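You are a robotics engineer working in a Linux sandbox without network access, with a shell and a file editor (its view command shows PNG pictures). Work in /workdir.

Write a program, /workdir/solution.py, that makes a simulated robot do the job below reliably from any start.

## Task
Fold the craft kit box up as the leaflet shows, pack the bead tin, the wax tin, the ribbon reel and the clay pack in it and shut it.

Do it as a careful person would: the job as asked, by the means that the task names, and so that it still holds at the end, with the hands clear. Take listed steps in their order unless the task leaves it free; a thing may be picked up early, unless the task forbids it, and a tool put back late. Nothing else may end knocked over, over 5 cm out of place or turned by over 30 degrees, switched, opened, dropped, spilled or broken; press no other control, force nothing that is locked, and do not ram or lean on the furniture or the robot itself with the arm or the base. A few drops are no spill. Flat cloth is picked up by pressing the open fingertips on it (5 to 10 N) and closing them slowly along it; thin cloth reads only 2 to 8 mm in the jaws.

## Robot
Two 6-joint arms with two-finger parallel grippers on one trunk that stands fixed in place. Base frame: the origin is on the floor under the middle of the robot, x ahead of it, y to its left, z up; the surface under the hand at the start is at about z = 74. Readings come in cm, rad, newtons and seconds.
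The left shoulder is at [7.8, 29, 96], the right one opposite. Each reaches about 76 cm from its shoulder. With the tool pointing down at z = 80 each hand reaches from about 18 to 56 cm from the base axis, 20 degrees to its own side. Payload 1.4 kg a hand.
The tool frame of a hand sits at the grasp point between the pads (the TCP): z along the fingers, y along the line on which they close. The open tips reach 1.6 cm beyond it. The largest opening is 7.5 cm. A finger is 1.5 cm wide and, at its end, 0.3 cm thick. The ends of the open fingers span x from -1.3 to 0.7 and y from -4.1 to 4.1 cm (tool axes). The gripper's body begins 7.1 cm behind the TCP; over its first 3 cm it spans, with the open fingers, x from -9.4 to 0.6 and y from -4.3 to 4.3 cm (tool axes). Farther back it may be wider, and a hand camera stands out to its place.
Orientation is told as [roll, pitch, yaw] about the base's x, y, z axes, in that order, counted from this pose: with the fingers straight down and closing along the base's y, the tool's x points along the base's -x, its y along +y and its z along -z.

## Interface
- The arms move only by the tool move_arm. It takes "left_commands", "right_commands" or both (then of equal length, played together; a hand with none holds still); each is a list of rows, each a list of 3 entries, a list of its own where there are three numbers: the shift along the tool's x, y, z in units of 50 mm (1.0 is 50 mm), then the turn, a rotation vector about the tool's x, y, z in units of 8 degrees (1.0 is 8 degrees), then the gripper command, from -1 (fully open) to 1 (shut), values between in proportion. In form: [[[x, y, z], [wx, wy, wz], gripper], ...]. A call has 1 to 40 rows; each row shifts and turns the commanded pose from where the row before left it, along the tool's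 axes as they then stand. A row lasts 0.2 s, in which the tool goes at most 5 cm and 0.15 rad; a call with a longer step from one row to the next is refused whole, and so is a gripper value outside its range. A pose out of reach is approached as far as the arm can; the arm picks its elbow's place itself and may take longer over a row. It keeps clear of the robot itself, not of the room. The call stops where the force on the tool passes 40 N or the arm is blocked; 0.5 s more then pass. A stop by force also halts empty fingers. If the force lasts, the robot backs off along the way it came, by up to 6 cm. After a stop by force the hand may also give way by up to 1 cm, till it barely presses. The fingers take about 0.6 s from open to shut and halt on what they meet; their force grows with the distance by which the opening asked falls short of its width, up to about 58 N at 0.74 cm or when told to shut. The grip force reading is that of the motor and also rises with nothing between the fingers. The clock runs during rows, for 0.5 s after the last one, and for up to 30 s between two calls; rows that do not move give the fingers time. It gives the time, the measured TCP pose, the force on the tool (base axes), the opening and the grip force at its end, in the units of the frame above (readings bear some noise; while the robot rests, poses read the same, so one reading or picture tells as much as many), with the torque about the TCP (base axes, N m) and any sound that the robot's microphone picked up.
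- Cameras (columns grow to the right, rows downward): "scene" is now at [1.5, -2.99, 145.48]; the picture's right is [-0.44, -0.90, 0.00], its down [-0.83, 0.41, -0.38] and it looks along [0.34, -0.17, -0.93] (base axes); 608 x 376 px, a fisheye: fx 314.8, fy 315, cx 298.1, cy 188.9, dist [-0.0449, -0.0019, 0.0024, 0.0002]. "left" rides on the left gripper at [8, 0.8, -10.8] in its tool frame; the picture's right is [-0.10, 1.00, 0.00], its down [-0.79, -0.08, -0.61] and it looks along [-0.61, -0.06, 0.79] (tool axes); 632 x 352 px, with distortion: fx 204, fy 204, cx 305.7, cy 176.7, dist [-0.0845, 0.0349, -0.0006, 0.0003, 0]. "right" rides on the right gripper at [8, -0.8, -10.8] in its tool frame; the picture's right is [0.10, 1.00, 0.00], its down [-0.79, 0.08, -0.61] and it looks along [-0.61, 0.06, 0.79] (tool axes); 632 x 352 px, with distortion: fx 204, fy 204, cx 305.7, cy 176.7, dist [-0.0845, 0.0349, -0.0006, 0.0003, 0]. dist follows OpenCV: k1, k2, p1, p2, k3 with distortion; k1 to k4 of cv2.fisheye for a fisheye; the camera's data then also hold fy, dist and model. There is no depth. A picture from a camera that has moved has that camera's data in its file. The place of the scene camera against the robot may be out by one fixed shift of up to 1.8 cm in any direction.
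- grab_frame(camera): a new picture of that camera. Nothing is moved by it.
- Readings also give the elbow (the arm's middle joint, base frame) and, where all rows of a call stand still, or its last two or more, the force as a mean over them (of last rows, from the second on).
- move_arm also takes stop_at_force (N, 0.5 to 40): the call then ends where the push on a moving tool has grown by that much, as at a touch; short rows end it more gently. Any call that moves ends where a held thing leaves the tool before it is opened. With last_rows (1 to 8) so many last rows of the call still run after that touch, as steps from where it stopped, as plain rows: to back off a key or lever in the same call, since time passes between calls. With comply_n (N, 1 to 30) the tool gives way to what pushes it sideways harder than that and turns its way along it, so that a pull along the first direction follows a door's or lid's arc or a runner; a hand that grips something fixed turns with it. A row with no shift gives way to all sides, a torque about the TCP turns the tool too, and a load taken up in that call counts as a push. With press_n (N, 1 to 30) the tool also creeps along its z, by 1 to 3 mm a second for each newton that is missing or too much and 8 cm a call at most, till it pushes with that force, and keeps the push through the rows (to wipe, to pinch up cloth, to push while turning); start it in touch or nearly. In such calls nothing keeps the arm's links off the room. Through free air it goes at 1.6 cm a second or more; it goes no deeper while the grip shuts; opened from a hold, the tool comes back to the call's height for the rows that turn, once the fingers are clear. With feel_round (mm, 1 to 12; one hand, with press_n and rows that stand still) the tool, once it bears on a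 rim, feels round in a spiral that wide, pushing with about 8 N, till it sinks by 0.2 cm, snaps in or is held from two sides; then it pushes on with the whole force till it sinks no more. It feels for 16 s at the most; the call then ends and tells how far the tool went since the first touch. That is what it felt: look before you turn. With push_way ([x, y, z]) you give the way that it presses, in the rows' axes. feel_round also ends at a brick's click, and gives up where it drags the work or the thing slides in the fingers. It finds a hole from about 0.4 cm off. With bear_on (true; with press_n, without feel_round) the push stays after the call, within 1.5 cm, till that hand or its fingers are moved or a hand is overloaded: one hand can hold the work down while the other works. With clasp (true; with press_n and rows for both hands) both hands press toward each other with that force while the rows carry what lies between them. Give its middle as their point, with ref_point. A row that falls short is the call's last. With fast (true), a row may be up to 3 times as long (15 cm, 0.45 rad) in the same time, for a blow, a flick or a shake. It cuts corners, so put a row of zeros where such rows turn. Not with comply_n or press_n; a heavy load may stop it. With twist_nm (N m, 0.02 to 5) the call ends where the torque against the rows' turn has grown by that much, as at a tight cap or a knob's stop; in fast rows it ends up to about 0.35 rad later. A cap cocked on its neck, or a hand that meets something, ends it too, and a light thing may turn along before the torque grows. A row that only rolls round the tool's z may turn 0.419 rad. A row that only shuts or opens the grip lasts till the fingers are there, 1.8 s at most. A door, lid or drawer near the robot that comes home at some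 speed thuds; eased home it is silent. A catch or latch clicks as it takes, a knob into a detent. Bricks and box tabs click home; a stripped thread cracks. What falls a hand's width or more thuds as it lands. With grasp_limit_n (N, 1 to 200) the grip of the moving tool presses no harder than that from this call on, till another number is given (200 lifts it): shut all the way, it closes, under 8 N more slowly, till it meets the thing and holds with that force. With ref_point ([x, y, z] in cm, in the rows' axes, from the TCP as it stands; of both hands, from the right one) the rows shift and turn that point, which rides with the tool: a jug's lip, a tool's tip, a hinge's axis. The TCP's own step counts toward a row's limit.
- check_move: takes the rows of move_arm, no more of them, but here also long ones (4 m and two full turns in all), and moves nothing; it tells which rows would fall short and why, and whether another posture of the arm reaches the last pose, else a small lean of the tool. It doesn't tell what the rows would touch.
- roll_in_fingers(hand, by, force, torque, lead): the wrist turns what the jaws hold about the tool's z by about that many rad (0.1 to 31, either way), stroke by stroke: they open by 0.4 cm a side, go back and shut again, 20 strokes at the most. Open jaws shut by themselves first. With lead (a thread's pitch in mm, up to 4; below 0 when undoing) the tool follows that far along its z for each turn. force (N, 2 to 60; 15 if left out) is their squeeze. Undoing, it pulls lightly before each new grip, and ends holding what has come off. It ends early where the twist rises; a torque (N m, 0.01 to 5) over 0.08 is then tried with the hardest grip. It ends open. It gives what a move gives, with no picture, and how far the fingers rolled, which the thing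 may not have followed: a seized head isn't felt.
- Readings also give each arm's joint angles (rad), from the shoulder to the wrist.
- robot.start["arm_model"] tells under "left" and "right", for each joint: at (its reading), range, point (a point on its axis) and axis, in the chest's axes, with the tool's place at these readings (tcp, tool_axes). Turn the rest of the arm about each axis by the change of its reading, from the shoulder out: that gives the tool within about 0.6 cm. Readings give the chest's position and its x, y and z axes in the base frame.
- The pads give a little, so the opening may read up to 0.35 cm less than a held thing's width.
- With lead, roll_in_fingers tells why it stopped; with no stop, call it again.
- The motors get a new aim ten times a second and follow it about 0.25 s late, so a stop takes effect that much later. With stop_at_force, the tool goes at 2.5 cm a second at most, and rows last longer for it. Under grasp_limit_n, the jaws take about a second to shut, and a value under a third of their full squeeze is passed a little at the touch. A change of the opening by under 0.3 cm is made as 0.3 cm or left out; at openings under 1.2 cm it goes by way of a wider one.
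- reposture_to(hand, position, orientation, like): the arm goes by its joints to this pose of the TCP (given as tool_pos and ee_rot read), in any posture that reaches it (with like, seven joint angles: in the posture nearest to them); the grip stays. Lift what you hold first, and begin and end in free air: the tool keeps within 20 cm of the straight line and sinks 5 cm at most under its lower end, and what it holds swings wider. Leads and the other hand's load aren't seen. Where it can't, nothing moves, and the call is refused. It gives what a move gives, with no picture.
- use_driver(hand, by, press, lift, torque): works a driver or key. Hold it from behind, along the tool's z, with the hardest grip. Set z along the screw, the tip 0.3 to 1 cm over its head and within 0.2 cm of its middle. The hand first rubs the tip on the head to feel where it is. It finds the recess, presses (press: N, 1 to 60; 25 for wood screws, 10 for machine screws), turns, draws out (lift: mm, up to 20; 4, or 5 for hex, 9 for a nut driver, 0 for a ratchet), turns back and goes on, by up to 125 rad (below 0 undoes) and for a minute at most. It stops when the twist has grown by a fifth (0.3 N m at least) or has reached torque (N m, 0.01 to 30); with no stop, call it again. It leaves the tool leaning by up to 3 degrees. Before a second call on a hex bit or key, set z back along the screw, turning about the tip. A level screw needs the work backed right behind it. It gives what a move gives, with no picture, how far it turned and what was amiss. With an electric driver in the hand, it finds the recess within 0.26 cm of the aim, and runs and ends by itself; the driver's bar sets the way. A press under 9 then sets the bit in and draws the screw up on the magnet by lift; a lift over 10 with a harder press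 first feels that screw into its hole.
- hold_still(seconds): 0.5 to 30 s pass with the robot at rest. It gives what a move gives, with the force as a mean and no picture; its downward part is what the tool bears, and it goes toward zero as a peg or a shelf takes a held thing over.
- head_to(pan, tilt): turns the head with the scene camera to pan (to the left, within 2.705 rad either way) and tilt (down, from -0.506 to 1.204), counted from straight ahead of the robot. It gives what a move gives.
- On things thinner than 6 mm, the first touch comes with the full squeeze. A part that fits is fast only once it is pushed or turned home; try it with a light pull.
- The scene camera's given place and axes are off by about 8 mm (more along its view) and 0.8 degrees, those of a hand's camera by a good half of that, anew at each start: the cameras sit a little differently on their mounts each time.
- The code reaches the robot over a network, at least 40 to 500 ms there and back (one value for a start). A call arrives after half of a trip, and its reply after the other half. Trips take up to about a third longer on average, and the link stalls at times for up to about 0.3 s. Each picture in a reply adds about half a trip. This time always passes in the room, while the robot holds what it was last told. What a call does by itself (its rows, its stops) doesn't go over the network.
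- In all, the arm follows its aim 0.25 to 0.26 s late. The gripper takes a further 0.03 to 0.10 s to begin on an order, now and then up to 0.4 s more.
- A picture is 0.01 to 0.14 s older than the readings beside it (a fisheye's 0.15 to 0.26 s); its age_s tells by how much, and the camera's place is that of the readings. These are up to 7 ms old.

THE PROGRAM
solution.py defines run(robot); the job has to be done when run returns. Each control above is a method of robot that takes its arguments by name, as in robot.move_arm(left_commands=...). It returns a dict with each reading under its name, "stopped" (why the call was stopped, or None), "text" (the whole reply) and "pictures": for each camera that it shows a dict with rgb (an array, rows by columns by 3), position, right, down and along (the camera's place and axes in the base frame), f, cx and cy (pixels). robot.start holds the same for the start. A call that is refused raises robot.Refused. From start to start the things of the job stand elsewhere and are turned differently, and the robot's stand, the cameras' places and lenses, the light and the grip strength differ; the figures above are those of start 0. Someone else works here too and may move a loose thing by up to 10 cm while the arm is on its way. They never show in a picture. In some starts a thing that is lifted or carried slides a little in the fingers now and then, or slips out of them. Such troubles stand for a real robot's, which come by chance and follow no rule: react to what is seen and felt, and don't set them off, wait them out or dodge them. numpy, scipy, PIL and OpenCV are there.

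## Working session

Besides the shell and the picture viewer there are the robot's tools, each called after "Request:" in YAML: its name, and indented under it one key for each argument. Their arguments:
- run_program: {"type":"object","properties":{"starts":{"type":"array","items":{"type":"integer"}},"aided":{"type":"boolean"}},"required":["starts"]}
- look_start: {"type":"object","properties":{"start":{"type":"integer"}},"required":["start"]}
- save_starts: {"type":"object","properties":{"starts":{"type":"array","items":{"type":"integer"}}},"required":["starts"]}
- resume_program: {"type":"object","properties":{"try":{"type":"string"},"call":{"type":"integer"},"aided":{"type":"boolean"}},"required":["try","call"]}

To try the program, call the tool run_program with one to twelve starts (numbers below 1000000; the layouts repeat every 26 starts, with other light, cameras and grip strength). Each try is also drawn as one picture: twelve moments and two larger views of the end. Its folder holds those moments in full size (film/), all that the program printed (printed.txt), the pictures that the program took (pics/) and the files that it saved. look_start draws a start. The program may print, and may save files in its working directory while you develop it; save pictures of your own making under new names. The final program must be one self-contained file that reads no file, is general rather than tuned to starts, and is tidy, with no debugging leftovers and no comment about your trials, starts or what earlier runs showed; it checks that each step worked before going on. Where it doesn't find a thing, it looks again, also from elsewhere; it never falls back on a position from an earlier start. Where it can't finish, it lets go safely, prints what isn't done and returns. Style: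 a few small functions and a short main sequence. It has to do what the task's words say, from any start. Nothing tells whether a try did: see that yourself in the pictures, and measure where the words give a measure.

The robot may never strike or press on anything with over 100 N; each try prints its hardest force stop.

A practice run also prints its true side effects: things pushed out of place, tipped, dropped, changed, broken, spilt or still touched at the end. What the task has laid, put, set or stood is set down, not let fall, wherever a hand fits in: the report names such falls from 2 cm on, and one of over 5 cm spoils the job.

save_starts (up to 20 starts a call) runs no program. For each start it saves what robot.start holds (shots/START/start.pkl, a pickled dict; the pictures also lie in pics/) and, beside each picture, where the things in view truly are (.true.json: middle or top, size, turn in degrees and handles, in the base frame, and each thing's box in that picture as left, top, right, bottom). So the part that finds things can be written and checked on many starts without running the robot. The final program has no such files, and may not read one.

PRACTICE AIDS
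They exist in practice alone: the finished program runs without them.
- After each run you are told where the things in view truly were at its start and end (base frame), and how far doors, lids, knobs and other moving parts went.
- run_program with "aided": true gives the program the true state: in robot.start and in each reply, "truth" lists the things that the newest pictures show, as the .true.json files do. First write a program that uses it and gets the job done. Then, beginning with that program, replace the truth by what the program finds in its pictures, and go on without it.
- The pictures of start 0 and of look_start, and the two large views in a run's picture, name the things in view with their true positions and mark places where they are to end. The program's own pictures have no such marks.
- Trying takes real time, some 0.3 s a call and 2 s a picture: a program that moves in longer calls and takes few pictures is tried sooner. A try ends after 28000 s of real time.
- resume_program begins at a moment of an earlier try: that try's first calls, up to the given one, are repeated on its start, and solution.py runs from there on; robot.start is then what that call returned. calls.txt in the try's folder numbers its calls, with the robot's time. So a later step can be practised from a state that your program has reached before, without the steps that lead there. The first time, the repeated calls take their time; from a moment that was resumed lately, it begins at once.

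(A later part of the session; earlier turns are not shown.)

View /workdir/tmp/a.png

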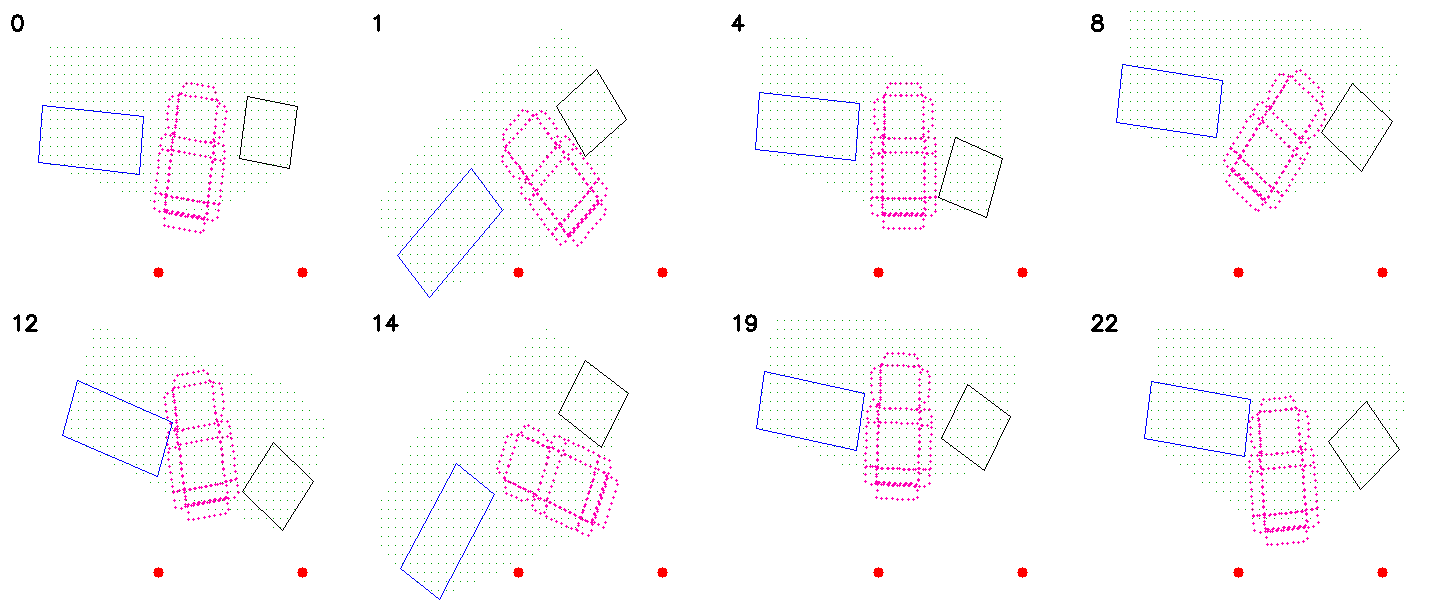

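```bash
cd /workdir && ls dev dev/old && wc -l dev/*.py && cat dev/p1_motion.py dev/p2_model.py
```

```text
dev:
devlib.py
last.sh
logs.sh
mk.sh
mock.py
mont.py
old
p1_motion.py
p2_model.py
p3_vision.py
p4_planning.py
p5_1flaps.py
p5_2ears.py
reg.py
truth.py
vt.py
x1.py
x2.py

dev/old:
base0.py
base1.py
devlib.py
dry.py
e1.py
e10.py
e11.py
e12.py
e13.py
e14.py
e15.py
e16.py
e17.py
e18.py
e19.py
e2.py
e20.py
e21.py
e22.py
e23.py
e24.py
e25.py
e26.py
e27.py
e28.py
e29.py
e3.py
e30.py
e31.py
e32.py
e33.py
e34.py
e35.py
e4.py
e5.py
e6.py
e7.py
e8.py
e9.py
fit1.py
fit2.py
geo.py
kin.py
ops1.py
ops2.py
ops3.py
ops4.py
ops5.py
ops6.py
p1_motion.py
p2_model.py
p3_vision.py
top.py
vt.py
vz.py
   93 dev/devlib.py
   55 dev/mock.py
   16 dev/mont.py
  229 dev/p1_motion.py
  152 dev/p2_model.py
  261 dev/p3_vision.py
  344 dev/p4_planning.py
   94 dev/p5_1flaps.py
   83 dev/p5_2ears.py
   16 dev/reg.py
   11 dev/truth.py
   16 dev/vt.py
    5 dev/x1.py
   10 dev/x2.py
 1385 total
"""Folds the craft kit box as its leaflet shows, packs the four supplies in it and shuts it."""
from collections import namedtuple
from contextlib import suppress
from functools import lru_cache
from itertools import product

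import cv2
import numpy as np
from scipy.optimize import least_squares
from scipy.spatial import ConvexHull
from scipy.spatial.transform import Rotation

TABLE = 74.0
DOWN = np.diag([-1.0, 1.0, -1.0])
TIP = np.array([-0.3, 0.0, 1.6])
WRIST = np.array([-4.4, 0.0, -16.63])
UPPER, FORE, LINK, BEND = 26.4, 25.225, 7.4, 0.2402
LOW = np.array([-2.5, -1.5, 0.34, -1.53, 0.05, -2.05])
HIGH = np.array([2.5, 2.03, 3.0, 1.53, 3.09, 2.05])
STIFFNESS = np.array([80.0, 80, 80, 10, 10, 10])
PLAY = np.radians([0.25, 1.15, 0.95, 0.9, 0.6, 0.9])
LEAD = 11.0
MOUNT = 17.5, 88.0
OPEN = 7.5
Z = np.array([0.0, 0.0, 1.0])

# A point of the tool (off) is to be at a place (at), turned as R, with this opening, pushing with this force.
Way = namedtuple('Way', 'at R off width force')


class Failed(Exception):
    """A step could not be done."""


class Halted(Exception):
    """A move was stopped, or a hand did not get to where it should."""


# ---------------------------------------------------------------- the arms

def vec(*a):
    return np.array(a, float)


def unit(v):
    return v / (np.linalg.norm(v, axis=-1, keepdims=True) + 1e-9)


def turn(axis, degrees):
    """Rotation matrices about x (0), y (1) or z (2)."""
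    a = np.radians(degrees)
    i, j = (axis + 1) % 3, (axis + 2) % 3
    R = np.zeros(np.shape(a) + (3, 3))
    R[..., axis, axis] = 1
    R[..., i, i] = R[..., j, j] = np.cos(a)
    R[..., j, i], R[..., i, j] = np.sin(a), -np.sin(a)
    return R


def apply(R, v):
    return np.einsum('...ij,...j->...i', R, v)


def inverse(side, p, R):
    """Joint angles for TCP poses; side is 1 for the left arm and -1 for the right one."""
    w = p + apply(R, WRIST) - vec(6, 30 * side, 96)
    heading = np.arctan2(w[..., 1], w[..., 0])
    M = turn(2, -np.degrees(heading)) @ R @ DOWN
    pitch = np.arctan2(M[..., 0, 2], M[..., 2, 2])
    r = np.hypot(w[..., 0], w[..., 1]) - 2 + LINK * np.sin(pitch)
    z = w[..., 2] + LINK * np.cos(pitch)
    c = (r * r + z * z - UPPER ** 2 - FORE ** 2) / (2 * UPPER * FORE)
    elbow = np.arccos(np.clip(c, -1, 1))
    q2 = np.arctan2(r, z) - np.arctan2(FORE * np.sin(elbow), UPPER + FORE * np.cos(elbow))
    q3 = elbow + BEND - np.maximum(c - 1, 0)
    return np.stack([-side * heading, q2, q3, np.pi + pitch - q2 - q3,
                     np.pi / 2 - side * np.arcsin(np.clip(M[..., 1, 2], -1, 1)),
                     side * np.arctan2(M[..., 1, 0], M[..., 1, 1])], -1)


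def forward(side, q):
    """TCP place and axes, and a point and the axis of each joint."""
    d = np.degrees(q)
    H = turn(2, -side * d[..., 0])
    A = H @ turn(1, d[..., 1])
    B = A @ turn(1, d[..., 2] - np.degrees(BEND))
    C = H @ turn(1, d[..., 1:4].sum(-1) - 180)
    R = C @ turn(0, side * (d[..., 4] - 90)) @ turn(2, side * d[..., 5]) @ DOWN
    shoulder = vec(6, 30 * side, 96) + 2 * H[..., 0]
    elbow = shoulder + UPPER * A[..., 2]
    knuckle = elbow + FORE * B[..., 2]
    wrist = knuckle - LINK * C[..., 2]
    points = np.stack([shoulder - 2 * H[..., 0], shoulder, elbow, knuckle, wrist, wrist], -2)
    axes = np.stack([-side * H[..., 2], H[..., 1], H[..., 1], H[..., 1], side * C[..., 0], -side * R[..., 2]], -2)
    return wrist - apply(R, WRIST), R, points, axes


def loaded(side, at, R, off, force):
    """Joint angles of a pose, and the angles to aim at so that the soft arm pushes with a force there."""
    q = inverse(side, at - apply(R, off), R)
    _, _, points, axes = forward(side, q)
    torque = np.einsum('...ij,...j->...i', np.cross(axes, (at[..., None, :] - points) / 100), force)
    return q, q + torque / STIFFNESS


def slack(q):
    """How far the joints are from their ends, in rad."""
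    return np.minimum(q - LOW, HIGH - q).min(-1)


def between(a, b, step, n=1):
    """Ways from a to b, a row apart."""
    spin = Rotation.from_matrix(a.R.T @ b.R).as_rotvec()
    span = max(np.linalg.norm(b.at - a.at), np.linalg.norm(spin) * 14, np.linalg.norm(b.force - a.force) / 4)
    n = max(n, int(np.ceil(span / step)))
    mix = lambda x, y, t: x + (y - x) * t
    return [Way(mix(a.at, b.at, t), a.R @ Rotation.from_rotvec(spin * t).as_matrix(), mix(a.off, b.off, t),
                a.width if b.width is None else mix(a.width, b.width, t), mix(a.force, b.force, t)) for t in np.arange(1, n + 1) / n]


class Arm:
    """Turns wanted poses into rows, making up for the softness, the friction and the errors of the joints."""

    def __init__(self, rig, name):
        self.rig, self.name, self.side = rig, name, 1 if name == 'left' else -1
        self.offsets, self.shift = np.zeros(6), np.zeros(3)
        self.home = Way(vec(29, 28 * self.side, TABLE + 24), DOWN, TIP, OPEN, np.zeros(3))
        self.adopt(self.width())

    def read(self, what):
        return np.array(self.rig.reply[f'{self.name}_{what}'], float)

    def width(self):
        return float(self.read('gripper_width'))

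    def reading(self):
        return self.read('tool_pos'), Rotation.from_euler('xyz', self.read('ee_rot')).as_matrix() @ DOWN

    def joints(self):
        return inverse(self.side, *self.reading()) + self.offsets

    def pose(self):
        p, R = forward(self.side, self.joints())[:2]
        return p + self.shift, R

    def point(self, off=TIP):
        p, R = self.pose()
        return p + R @ off

    def miss(self):
        return self.way.at - self.point(self.way.off)

    def solve(self, way):
        return inverse(self.side, way.at - self.shift - way.R @ way.off, way.R)

    def adopt(self, width):
        """Takes the pose that the arm has for the one that is wanted."""
        self.aim, self.q, self.play = self.reading(), self.joints(), np.zeros(6)
        self.way = Way(self.point(), self.pose()[1], TIP, width, np.zeros(3))

    def anchor(self):
        """Makes the commanded pose a known one again."""
        self.adopt(self.way.width)
        p, R = self.aim
        with suppress(self.rig.robot.Refused):
            self.rig.call('reposture_to', hand=self.name, position=p.tolist(),
                          orientation=Rotation.from_matrix(R @ DOWN).as_euler('xyz').tolist())

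    def here(self, goal):
        """The present way, told for the same point of the tool as the goal."""
        return self.way._replace(at=self.way.at + self.way.R @ (goal.off - self.way.off), off=goal.off)

    def rows(self, goal, step, n=1):
        rows = []
        for way in between(self.here(goal), goal, step, n):
            q, aim = loaded(self.side, way.at - self.shift, way.R, way.off, way.force)
            self.play = np.clip(self.play + (q - self.q) / 0.008, -1, 1)
            self.q, self.way = q, way
            rows += self.reach(*forward(self.side, np.clip(aim + PLAY * self.play - self.offsets, LOW, HIGH))[:2], way.width)
        return rows

    def reach(self, p, R, width):
        p0, R0 = self.aim
        spin = Rotation.from_matrix(R0.T @ R).as_rotvec()
        n = int(max(np.linalg.norm(p - p0) / 4.9, np.linalg.norm(spin) / 0.147)) + 1
        self.aim = p, R
        return [[((R0 @ Rotation.from_rotvec(spin * i / n).as_matrix()).T @ (p - p0) / n / 5).tolist(),
                 (spin / n / np.radians(8)).tolist(), float(np.clip(1 - 2 * width / OPEN, -1, 1))] for i in range(n)]

    def go(self, *ways, **options):
        self.rig.play({self: ways}, **options)

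    def grip(self, width, limit=200, still=1):
        self.go(self.way._replace(width=width), step=9, still=still, grasp_limit_n=limit)


class Rig:
    def __init__(self, robot):
        self.robot, self.reply = robot, robot.start
        self.arms = self.left, self.right = Arm(self, 'left'), Arm(self, 'right')

    def call(self, control, **arguments):
        self.reply = getattr(self.robot, control)(**arguments)
        return self.reply

    def other(self, arm):
        return self.right if arm is self.left else self.left

    def play(self, moves, step=1.0, still=0, **options):
        """Plays the arms' lists of ways side by side, way for way."""
        rows = {arm: [] for arm in moves}
        rest = lambda part, n: [[[0, 0, 0], [0, 0, 0], part[-1][2]]] * n
        for ways in zip(*moves.values()):
            n = max(len(between(arm.here(way), way, step)) for arm, way in zip(moves, ways))
            for arm, way in zip(moves, ways):
                rows[arm] += arm.rows(way, step, n)
            length = max(map(len, rows.values()))
            for part in rows.values():
                part += rest(part, length - len(part))
        for i in range(0, length + still, 40):
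            commands = {arm.name + '_commands': (part + rest(part, still))[i:i + 40] for arm, part in rows.items()}
            reply = self.call('move_arm', **commands, **options)
            if reply['stopped'] or 'out of reach' in reply['text']:
                raise Halted(reply['stopped'] or 'a pose is out of reach')
        if any(np.linalg.norm(arm.miss()) > 3.5 for arm in moves):
            raise Halted('a hand has strayed')

    def picture(self, camera):
        return self.robot.grab_frame(camera=camera)['pictures'][camera]


# ---------------------------------------------------------------- the box

CARD = 0.3


def across(points):
    """A panel that is the same on both sides of the blank's middle line."""
    return points + [(u, -v) for u, v in reversed(points)]


# The flat blank: u runs from the front to the lid, v to the left. Each panel: parent, point and axis of its crease, outline.
PANELS = {
    'base': (None, None, None, across([(-7.65, 8.65), (7.65, 8.65)])),
    'front': ('base', (-7.65, 0), (0, 1), across([(-12.45, 8.75), (-7.65, 8.75)])),
    'top': ('front', (-12.45, 0), (0, 1), across([(-13.14, 8.4), (-12.45, 8.4)])),
    'inner': ('top', (-13.14, 0), (0, 1), across([(-17.7, 8.35), (-13.14, 8.35)])),
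    'back': ('base', (7.65, 0), (0, -1), across([(7.65, 8.6), (12.45, 8.6)])),
    'lid': ('back', (12.45, 0), (0, -1), across([(12.45, 8.2), (26.75, 8.2)])),
    'tuck': ('lid', (26.75, 0), (0, -1), across([(26.75, 7.5), (30.8, 6.5)])),
}
for s, name in ((1, 'left'), (-1, 'right')):
    for part, parent, point, axis, outline in (
            ('side', 'base', (0, 8.65), (s, 0), [(-7.32, 8.65), (7.32, 8.65), (7.32, 13.45), (-7.32, 13.45)]),
            ('front ear', name + ' side', (-7.32, 0), (0, 1), [(-7.32, 8.9), (-7.32, 13.35), (-12.2, 13.35), (-13.15, 12.4), (-13.15, 8.9)]),
            ('back ear', name + ' side', (7.32, 0), (0, -1), [(7.32, 8.9), (7.32, 13.35), (11.8, 13.35), (12.7, 12.4), (12.7, 8.9)]),
            ('wing', 'lid', (0, 8.2), (s, 0), [(12.8, 8.2), (14.5, 10.3), (16, 11.5), (17.8, 12.1), (25.1, 12.1), (26.2, 8.2)])):
        PANELS[f'{name} {part}'] = (parent, (point[0], s * point[1]), axis, [(u, s * v) for u, v in outline])


def edge_points():
    """Points along the edges of the flat panels, with the edge's direction and the panel's number."""
    rows = []
    for n, (_, _, _, outline) in enumerate(PANELS.values()):
        corners = np.pad(outline, ((0, 0), (0, 1)))
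        for a, b in zip(corners, np.roll(corners, -1, 0)):
            count = max(int(np.linalg.norm(b - a) / 0.55), 1)
            rows += [(*(a + (b - a) * (i + 0.5) / count), *unit(b - a), n) for i in range(count)]
    rows = np.array(rows)
    return rows[:, :3], rows[:, 3:6], rows[:, 6].astype(int)


def lineage(panel):
    return [panel] + lineage(PANELS[panel][0]) if panel else []


SIDES = {1: 'left side', -1: 'right side'}
WALLS = [panel for panel in PANELS if panel != 'base']
EDGES = edge_points()
MIDDLES = np.array([[*np.mean(outline, 0), 0] for _, _, _, outline in PANELS.values()])
HINGES = np.array([[(*(point or (0, 0)), 0), (*(axis or (0, 0)), 0)] for _, point, axis, _ in PANELS.values()])
MOVED_BY = np.array([[hinge in lineage(panel) for hinge in PANELS] for panel in PANELS])


class Box:
    """Where the box is and how far each crease is folded, in degrees."""

    def __init__(self, x, y, yaw, angles=(), tilt=0.0):
        self.x, self.y, self.yaw, self.tilt = x, y, yaw, tilt
        self.R = turn(2, yaw) @ turn(1, tilt)
        self.origin = vec(x, y, TABLE) + (turn(2, yaw) - self.R) @ vec(7.65, 0, 0)
        self.angles = {**dict.fromkeys(PANELS, 0.0), **dict(angles)}

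    def folded(self, **angles):
        return Box(self.x, self.y, self.yaw, {**self.angles, **{k.replace('_', ' '): a for k, a in angles.items()}}, self.tilt)

    def tilted(self, degrees):
        """The box tipped about its back crease; the front rises with the angle."""
        return Box(self.x, self.y, self.yaw, self.angles, degrees)

    def moved(self, x=0.0, y=0.0, yaw=0.0):
        return Box(x, y, yaw, self.angles, self.tilt)

    def changed(self, by):
        return Box(*(getattr(self, k) + by.get(k, 0) for k in ('x', 'y', 'yaw')),
                   {k: a + by.get(k, 0) for k, a in self.angles.items()}, self.tilt + by.get('tilt', 0))

    def frame(self, panel):
        """Turn and shift that take a panel from the flat blank to its place, in the box's axes."""
        parent, point, axis, _ = PANELS[panel]
        if parent is None:
            return np.eye(3), vec(0, 0, CARD / 2)
        R, t = self.frame(parent)
        fold, point = turn(int(axis[0] == 0), sum(axis) * self.angles[panel]), vec(*point, 0)
        return R @ fold, t + R @ (point - fold @ point)

    def on(self, panel, u, v, w=0.0):
        R, t = self.frame(panel)
        return R @ vec(u, v, w) + t

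    def world(self, p):
        return self.origin + np.asarray(p) @ self.R.T

    def local(self, p):
        return (p - self.origin) @ self.R

    def frames(self):
        """The turns and shifts of all panels in the base frame."""
        R, t = zip(*map(self.frame, PANELS))
        return self.R @ np.array(R), self.world(t)

    def rim(self):
        """Points along the edges of all panels, in the base frame."""
        R, t = self.frames()
        points, _, panel = (part[::4] for part in EDGES)
        return apply(R[panel], points) + t[panel]

    def distance(self, points, panels=PANELS):
        """How far points are from the nearest of these panels."""
        points, least = self.local(points), np.inf
        for panel in panels:
            R, t = self.frame(panel)
            outline = np.pad(PANELS[panel][3], ((0, 0), (0, 1)))
            p = (points - t) @ R
            least = np.minimum(least, np.linalg.norm(p - np.clip(p, outline.min(0), outline.max(0)), axis=-1))
        return least - CARD / 2

    def way(self, at, R, width=None, force=(0, 0, 0), off=TIP):
        """A way given in the box's axes."""
        return Way(self.world(at), self.R @ R @ DOWN, off, width, self.R @ vec(*force))


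def finger(width, side):
    """The end of one finger in the tool's frame."""
    return TIP + vec(0, side * width / 2, 0)


# Balls that fill the hand, in the tool's frame: x, y, z, radius, and the way that the ball goes as the jaws open.
HAND = np.array([(x, y, -7, 1.9, 0) for x in (-7.5, -4.4, -1.3) for y in (-2.5, 0, 2.5)]
                + [(-4.4, 0, z, 3.2, 0) for z in (-11, -14, -17)] + [(x, 0, -12, r, 0) for x, r in ((1, 1.6), (4, 1.8), (8.7, 2.9))]
                + [(x, s * r, z, r, s) for s in (-1, 1) for x, z, r in (
                    (-0.2, 0.9, 0.4), (-0.2, -1, 0.55), (-1.9, -1, 0.55), (-0.5, -3.3, 1), (-3.4, -3.3, 1), (-1, -5, 1.4), (-5.5, -5, 1.4))])
FINGER_BALL = 15
RADII = np.concatenate([HAND[:, 3], np.full(5, 4.0)])


def hand_balls(p, R, width):
    local = HAND[:, :3] + np.multiply.outer(width, HAND[:, 4:] * (0, 0.5, 0))
    return p[..., None, :] + local @ np.swapaxes(R, -1, -2)


def arm_balls(side, q, width):
    """The middles of the balls that fill the hand, the wrist and the forearm at these joint angles."""
    p, R, joints, _ = forward(side, q)
    elbow, knuckle, wrist = (joints[..., i:i + 1, :] for i in (2, 3, 4))
    return np.concatenate([hand_balls(p, R, width), (wrist + knuckle) / 2] + [knuckle + (elbow - knuckle) * t for t in (0, 0.2, 0.4, 0.6)], -2)


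def apart(a, b):
    """The least distance between the balls of two arms."""
    return (np.linalg.norm(a[..., :, None, :] - b[..., None, :, :], axis=-1) - RADII[:, None] - RADII).min()
```

```bash
cd /workdir && cat dev/p3_vision.py
```

```text
# ---------------------------------------------------------------- seeing

FINGER_ENDS = np.array([[0.68, -3.93, 1.6], [0.68, 3.93, 1.6]])
UNKNOWNS = ['x', 'y', 'yaw', 'tilt', *PANELS]
CAMERAS = {name: slice(len(UNKNOWNS) + 9 * i, len(UNKNOWNS) + 9 * i + 9) for i, name in enumerate(('scene', 'left', 'right'))}


class View:
    """A picture, the axes about which its camera may be turned amiss, and the balls of the arms that hide things in it."""

    def __init__(self, camera, picture, pivots, axes, balls):
        self.camera, self.picture, self.pivots, self.turns, self.balls = camera, picture, pivots, axes, balls
        self.rgb = picture['rgb'].astype(np.float32)
        logs = np.log(cv2.GaussianBlur(self.rgb, (0, 0), 0.7) + 25)
        pink = logs[..., 0] + logs[..., 2] - 2 * logs[..., 1]
        black, white = (cv2.morphologyEx(mask.astype(np.uint8), cv2.MORPH_OPEN, np.ones((4, 4)))
                        for mask in ((self.rgb.max(-1) < 75) & (pink < 0.15), self.rgb.min(-1) > 243))
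        self.maps = np.dstack([np.clip(pink, -0.2, 0.4), logs.mean(-1), 1 - cv2.dilate(black, np.ones((5, 5))), 1 - white]).astype(np.float32)
        self.correct(np.zeros(9))

    def correct(self, error):
        """Sets the camera's pose from its errors: six turns in degrees and a shift."""
        self.eye, self.axes = self.picture['position'], np.array([self.picture[k] for k in ('right', 'down', 'along')]).T
        for pivot, R in zip(self.pivots[::-1], Rotation.from_rotvec(self.turns * np.radians(error[:6, None])).as_matrix()[::-1]):
            self.eye, self.axes = pivot + R @ (self.eye - pivot), R @ self.axes
        self.eye = self.eye + error[6:]
        return self

    def pixels(self, points):
        x, y, z = np.moveaxis((points - self.eye) @ self.axes, -1, 0)
        r, k = np.hypot(x, y) + 1e-9, self.picture['dist']
        if self.picture['model'] == 'radial':
            a = np.minimum(r / np.maximum(z, 1e-3), 3)
            bent = a * (1 + a * a * (k[0] + a * a * k[1]))
        else:
            a = np.arctan2(r, z)
            bent = a * np.polyval([*k[::-1], 1], a * a)
        return np.stack([self.picture['f'] * bent * x / r + self.picture['cx'], self.picture['fy'] * bent * y / r + self.picture['cy']], -1)

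    def sample(self, points, maps):
        return cv2.remap(maps, self.pixels(points).astype(np.float32), None, cv2.INTER_LINEAR)

    def clear(self, points):
        """Which points neither an arm nor the arms' mount hides."""
        rays, far = unit(points - self.eye), np.linalg.norm(points - self.eye, axis=-1)
        ahead = np.clip(rays @ (self.balls - self.eye).T, 0, far[:, None])
        gaps = np.linalg.norm(self.eye + ahead[..., None] * rays[:, None] - self.balls, axis=-1)
        radii = np.tile(RADII, 2) + 0.4
        behind = self.eye[0] + rays[:, 0] * (MOUNT[1] - self.eye[2]) / np.minimum(rays[:, 2], -1e-3) < MOUNT[0]
        return (gaps > radii)[:, np.linalg.norm(self.balls - self.eye, axis=-1) > 7.5].all(1) & ~(behind & (self.eye[2] > MOUNT[1]))

    def unhidden(self, *things):
        """1 in the pixels that show neither an arm nor one of these sets of points."""
        mask = np.ones(self.rgb.shape[:2], np.float32)
        sizes = self.picture['f'] * (np.tile(RADII, 2) + 1.2) / np.linalg.norm(self.balls - self.eye, axis=-1)
        for (x, y), size in zip(self.pixels(self.balls).astype(int).tolist(), sizes):
            if size < 65:
                cv2.circle(mask, (x, y), int(size), 0, -1)
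        for points in things:
            cv2.fillConvexPoly(mask, cv2.convexHull(self.pixels(points).astype(np.int32)), 0)
        return mask

    def pinkness(self, white=0.0):
        """Above 0 on the card, below 0 on bright things of other colours, 0 where the picture tells nothing."""
        pink, lit, tinted = (self.maps[..., i] for i in (0, 2, 3))
        return np.tanh((pink - float(np.median(pink[lit * tinted > 0])) - 0.1) / 0.1) * lit * tinted + white * (1 - tinted)


def finger_ends(view, p, R):
    """The pixels of the ends of the open fingers, where both stand out against a bright ground."""
    found = []
    for x, y in np.round(view.pixels(p + FINGER_ENDS @ R.T)).astype(int):
        patch = cv2.resize(view.rgb[y - 22:y + 30, x - 24:x + 24, 0], None, fx=4, fy=4, interpolation=cv2.INTER_CUBIC)
        dark, bright = np.percentile(patch[-30:], 10), np.percentile(patch[:100], 30)
        _, labels, stats, _ = cv2.connectedComponentsWithStats((patch < 0.55 * dark + 0.45 * bright).astype(np.uint8))
        if bright < dark + 40 or len(stats) < 2:
            return None
        rows, columns = np.nonzero(labels == 1 + stats[1:, 4].argmax())
        top = rows < rows.min() + 8
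        if rows.min() < 16 or np.ptp(columns[top]) > 32:
            return None
        found.append(vec(x - 24, y - 22) + (vec(columns[top].mean(), rows.min()) - 1.5) / 4)
    return np.array(found)


def locate(layers, inside, outside, ranges, steps, allowed=lambda poses: True):
    """The x, y and yaw within the ranges at which a pattern stands out most, and by how much.

    layers are (view, map) pairs; the maps are to be high at the points inside and low at those outside."""
    points = np.vstack([inside, outside])
    weights = np.concatenate([np.full(len(inside), 1 / len(inside)), np.full(len(outside), -1 / len(outside))])

    def score(poses):
        placed = points @ turn(2, -poses[:, 2]) + np.pad(poses[:, None, :2], ((0, 0), (0, 0), (0, 1)))
        return sum(view.sample(placed, image) for view, image in layers) @ weights * allowed(poses)

    poses = np.array(list(product(*(np.arange(low, high + 1e-6, step) for (low, high), step in zip(ranges, steps)))))
    around = np.array(list(product((-1, 0, 1), repeat=3))) * np.multiply(steps, np.ptp(ranges, axis=1) > 0)
    for shrink in (2, 4, 8, 16, 32):
        scores = np.concatenate([score(part) for part in np.array_split(poses, len(poses) // 2000 + 1)])
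        best = poses[np.argsort(-scores)[:12]]
        poses = np.unique((best[:, None] + around / shrink).reshape(-1, 3), axis=0)
    return best[0], scores.max()


def first_hits(frames, eye, rays):
    """The panel that each ray meets first (or -1), and how far off."""
    depth = np.full((len(PANELS), len(rays)), np.inf)
    for n, (R, t, (_, _, _, outline)) in enumerate(zip(*frames, PANELS.values())):
        start, way = (eye - t) @ R, rays @ R
        far = (np.sign(start[2]) * CARD / 2 - start[2]) / (way[:, 2] + 1e-9)
        corners = np.array(outline)
        edges, to = np.roll(corners, -1, 0) - corners, (start[:2] + far[:, None] * way[:, :2])[:, None] - corners
        sides = edges[:, 0] * to[..., 1] - edges[:, 1] * to[..., 0]
        depth[n] = np.where(((sides > 0).all(1) | (sides < 0).all(1)) & (far > 0), far, np.inf)
    return np.where(np.isfinite(depth.min(0)), depth.argmin(0), -1), depth.min(0)


def seen_edges(frames, view):
    """The edge points in view: place, a pixel's step out of the panel, panel, and whether the background lies beyond."""
    points, along, panel = EDGES
    R, t = frames[0][panel], frames[1][panel]
    normal = R[..., 2] * np.sign(np.sum((view.eye - t) * R[..., 2], -1))[:, None]
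    outward = apply(R, points - MIDDLES[panel])
    points = apply(R, points) + t + normal * CARD / 2
    ray, far = unit(points - view.eye), np.linalg.norm(points - view.eye, axis=-1)
    out = unit(np.cross(ray, apply(R, along)))
    out *= np.sign(np.sum(out * outward, -1))[:, None]
    inner, _ = first_hits(frames, view.eye, unit(points - 0.06 * out - view.eye))
    outer, beyond = first_hits(frames, view.eye, unit(points + 0.45 * out - view.eye))
    flush = (np.abs(np.sum(frames[0][outer][..., 2] * normal, -1)) > 0.93) & (beyond < far + 1.2)
    keep = (inner == panel) & ((outer < 0) | ~flush & (beyond > far - 0.6)) & view.clear(points)
    return points[keep], out[keep] * far[keep, None] / view.picture['f'], panel[keep], outer[keep] < 0


def edge_offsets(view, points, out, rim, scale):
    """How many pixels farther out the picture shows each edge, how sure and how sharp that is, and whether it can tell."""
    reach = int(2 * scale.max()) + 1
    offsets = np.arange(-reach - 1, reach + 2.0)
    profile = np.moveaxis(view.sample(points[:, None] + out[:, None] * np.arange(-reach - 1, reach + 4.0)[:, None], view.maps), -1, 0)
    (pink, light, lit), tinted = profile[:3, :, :-2], profile[3, :, 4:]
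    usual = np.interp(light[:, 1:-1], (5.25, 5.55), (0.2, 0.08))
    fade, shade = np.tanh(np.maximum(pink[:, :-2] - pink[:, 2:], 0) / usual), np.abs(light[:, :-2] - light[:, 2:])
    strength = np.where(rim[:, None], fade, 0.5 * np.tanh(fade + 3 * shade))
    known, offsets = lit[:, :-2] * lit[:, 2:] * tinted, offsets[1:-1]
    weights = strength ** 2 * known * np.exp(-0.5 * (offsets / scale[:, None]) ** 2)
    total = weights.sum(1) + 1e-6
    miss = weights @ offsets / total
    return miss, total / (total + 0.1), np.sum(weights * (offsets - miss[:, None]) ** 2, 1) / total, known[:, reach]


Fit = namedtuple('Fit', 'support share box errors doubt')


def fit(start, errors, doubt, view):
    """Moves the box, its creases and the camera onto the picture's edges, each as far as the doubt about it allows."""
    box, change, prior, own = start, np.zeros(len(doubt)), np.linalg.inv(doubt), CAMERAS[view.camera]
    least = np.full(len(doubt), -np.inf)
    least[4:len(UNKNOWNS)] = [-(30 if 'ear' in panel else 2) - angle for panel, angle in start.angles.items()]
    for narrowing in (1.6, 1.6, 1.1, 0.8, 0.55, 0.4, 0.28, 0.2, 0.12, 0.06, 0):
        R, t = frames = box.frames()
        points, out, panel, rim = seen_edges(frames, view.correct((errors + change)[own]))
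        if len(points) < 10:
            return Fit(0, 0, start, errors, doubt)
        pull = out / np.sum(out ** 2, -1)[:, None]
        spin = lambda axis, about: np.radians(np.sum(np.cross(axis, points[:, None] - about) * pull[:, None], -1))
        J = np.zeros((len(points), len(doubt)))
        J[:, :len(UNKNOWNS)] = np.hstack([pull[:, :2], spin(Z, vec(box.x, box.y, 0)), spin(box.R[:, 1], box.world(vec(7.65, 0, 0))),
                                          spin(apply(R, HINGES[:, 1]), apply(R, HINGES[:, 0]) + t) * MOVED_BY[panel]])
        J[:, own] = -np.hstack([spin(view.turns, view.pivots), pull])
        scale = np.clip(narrowing * np.sqrt(np.sum(J @ doubt * J, 1)), 1.5, 24)
        miss, sure, blur, known = edge_offsets(view, points, out, rim, scale)
        weight = trust = sure * np.where(rim, 1, np.clip((10 - scale) / 6, 0, 1)) / (2 + blur + 0.3 * scale ** 2) / 2
        for _ in range(3):
            H = J.T @ (J * weight[:, None]) + prior
            step = np.linalg.solve(H, J.T @ (weight * miss) - prior @ change)
            weight = trust / (1 + ((miss - J @ step) / (0.5 * scale + 0.5)) ** 2)
        change = np.maximum(change + step, least)
        box = start.changed(dict(zip(UNKNOWNS, change)))
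    support = known @ (sure - np.where(rim, 0.45, 0.3)) - 0.5 * change @ prior @ change
    return Fit(support, known @ (sure > 0.5) / max(known.sum(), 30), box, errors + change, np.linalg.inv(H))


class Sight:
    """What is believed of the box and of the errors of the arms and the cameras, with the doubt about it all."""

    def __init__(self, rig):
        self.rig, self.box, self.guesses, self.fingers = rig, Box(0, 0, 0), ({},), {'left': [], 'right': []}
        joints = [0.8, 1.1, 1.1, 1.8, 1.6, 3, 0.3, 0.3, 0.3]
        self.doubt = np.diag(np.square([0.1] * len(UNKNOWNS) + [0.8, 0.8, 0.8, 0.01, 0.01, 0.01, 1, 1, 1] + joints * 2))
        self.errors = np.zeros(len(self.doubt))

    def view(self, camera):
        picture = self.rig.picture(camera)
        balls = np.vstack([arm_balls(arm.side, arm.joints(), arm.width()) + arm.shift for arm in self.rig.arms])
        if camera == 'scene':
            view = View(camera, picture, np.tile(picture['position'], (6, 1)), np.tile(np.eye(3), (2, 1)), balls)
        else:
            arm = getattr(self.rig, camera)
            view = View(camera, picture, *forward(arm.side, inverse(arm.side, *arm.reading()))[2:], balls)
            self.remount(view, arm)
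        return view.correct(self.errors[CAMERAS[camera]])

    def remount(self, view, arm):
        """Shifts a hand camera on its mount so that it sees the fingers' ends where they are."""
        (p, R), seen = arm.reading(), self.fingers[arm.name]
        ends = finger_ends(view, p, R) if arm.width() > OPEN - 0.06 else None
        if ends is not None:
            seen.append(ends)
        if seen:
            shift = least_squares(lambda m: (view.pixels(p + (FINGER_ENDS - m) @ R.T) - np.median(seen, 0)).ravel(), np.zeros(3)).x
            view.picture = {**view.picture, 'position': view.picture['position'] + R @ shift}

    def expect(self, box=None, guesses=({},), place=0.0, **doubts):
        """Sets what the next look starts from: guesses at the angles, and more doubt about the place (cm) and the named angles."""
        doubts = {'x': place, 'y': place, 'yaw': 4 * place, **{k.replace('_', ' '): d for k, d in doubts.items()}}
        self.box, self.guesses = box or self.box, guesses
        self.doubt = self.doubt + np.diag(np.square([doubts.get(name, 0) for name in UNKNOWNS] + [0] * 27))

    def follow(self, box, views):
        """Fits a guess to one view after the other: the support for it, the views that agree, and the belief that results."""
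        support, seen, errors, doubt = 0, 0, self.errors, self.doubt
        for view in views:
            drift = np.zeros(len(doubt))
            drift[CAMERAS[view.camera]] = (view.camera != 'scene') * vec(0.03, 0.03, 0.03, 0.2, 0.2, 0.2, 0.12, 0.12, 0.12)
            found = fit(box, errors, doubt + np.diag(drift ** 2), view)
            support += found.support
            if found.share > 0.55:
                seen, (box, errors, doubt) = seen + 1, found[2:]
        return support, seen, (box, errors, doubt)

    def update(self, views):
        """Takes the guess that the views support most; tells whether the box was seen."""
        _, seen, belief = max((self.follow(self.box.folded(**guess), views) for guess in self.guesses), key=lambda option: option[0])
        if seen:
            (self.box, self.errors, self.doubt), self.guesses = belief, ({},)
        for arm in self.rig.arms:
            error = self.errors[CAMERAS[arm.name]]
            arm.offsets, arm.shift = np.radians(error[:6]), error[6:]
        for view in views:
            view.correct(self.errors[CAMERAS[view.camera]])
        return seen > 0

    def search(self, scene, *views):
        """Looks for the box, folded as it is believed to be, all over the table."""
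        shape = self.box.moved()
        points, out, _, rim = seen_edges(shape.frames(), Overhead(scene.picture))
        points, out = points[rim][::4], unit(out[rim][::4])
        (x, y, yaw), _ = locate([(scene, scene.pinkness())], np.vstack([points - 1.2 * out, points - 3.5 * out]), points + 1.5 * out,
                                [(18, 62), (-10, 38), (-120, 130)], (2, 2, 10))
        self.expect(shape.moved(x, y, yaw), self.guesses, place=1)
        return self.update([scene, *views])


class Overhead:
    """A view from far above."""

    def __init__(self, picture):
        self.eye, self.picture, self.clear = vec(0, 0, 900), picture, lambda points: True
```

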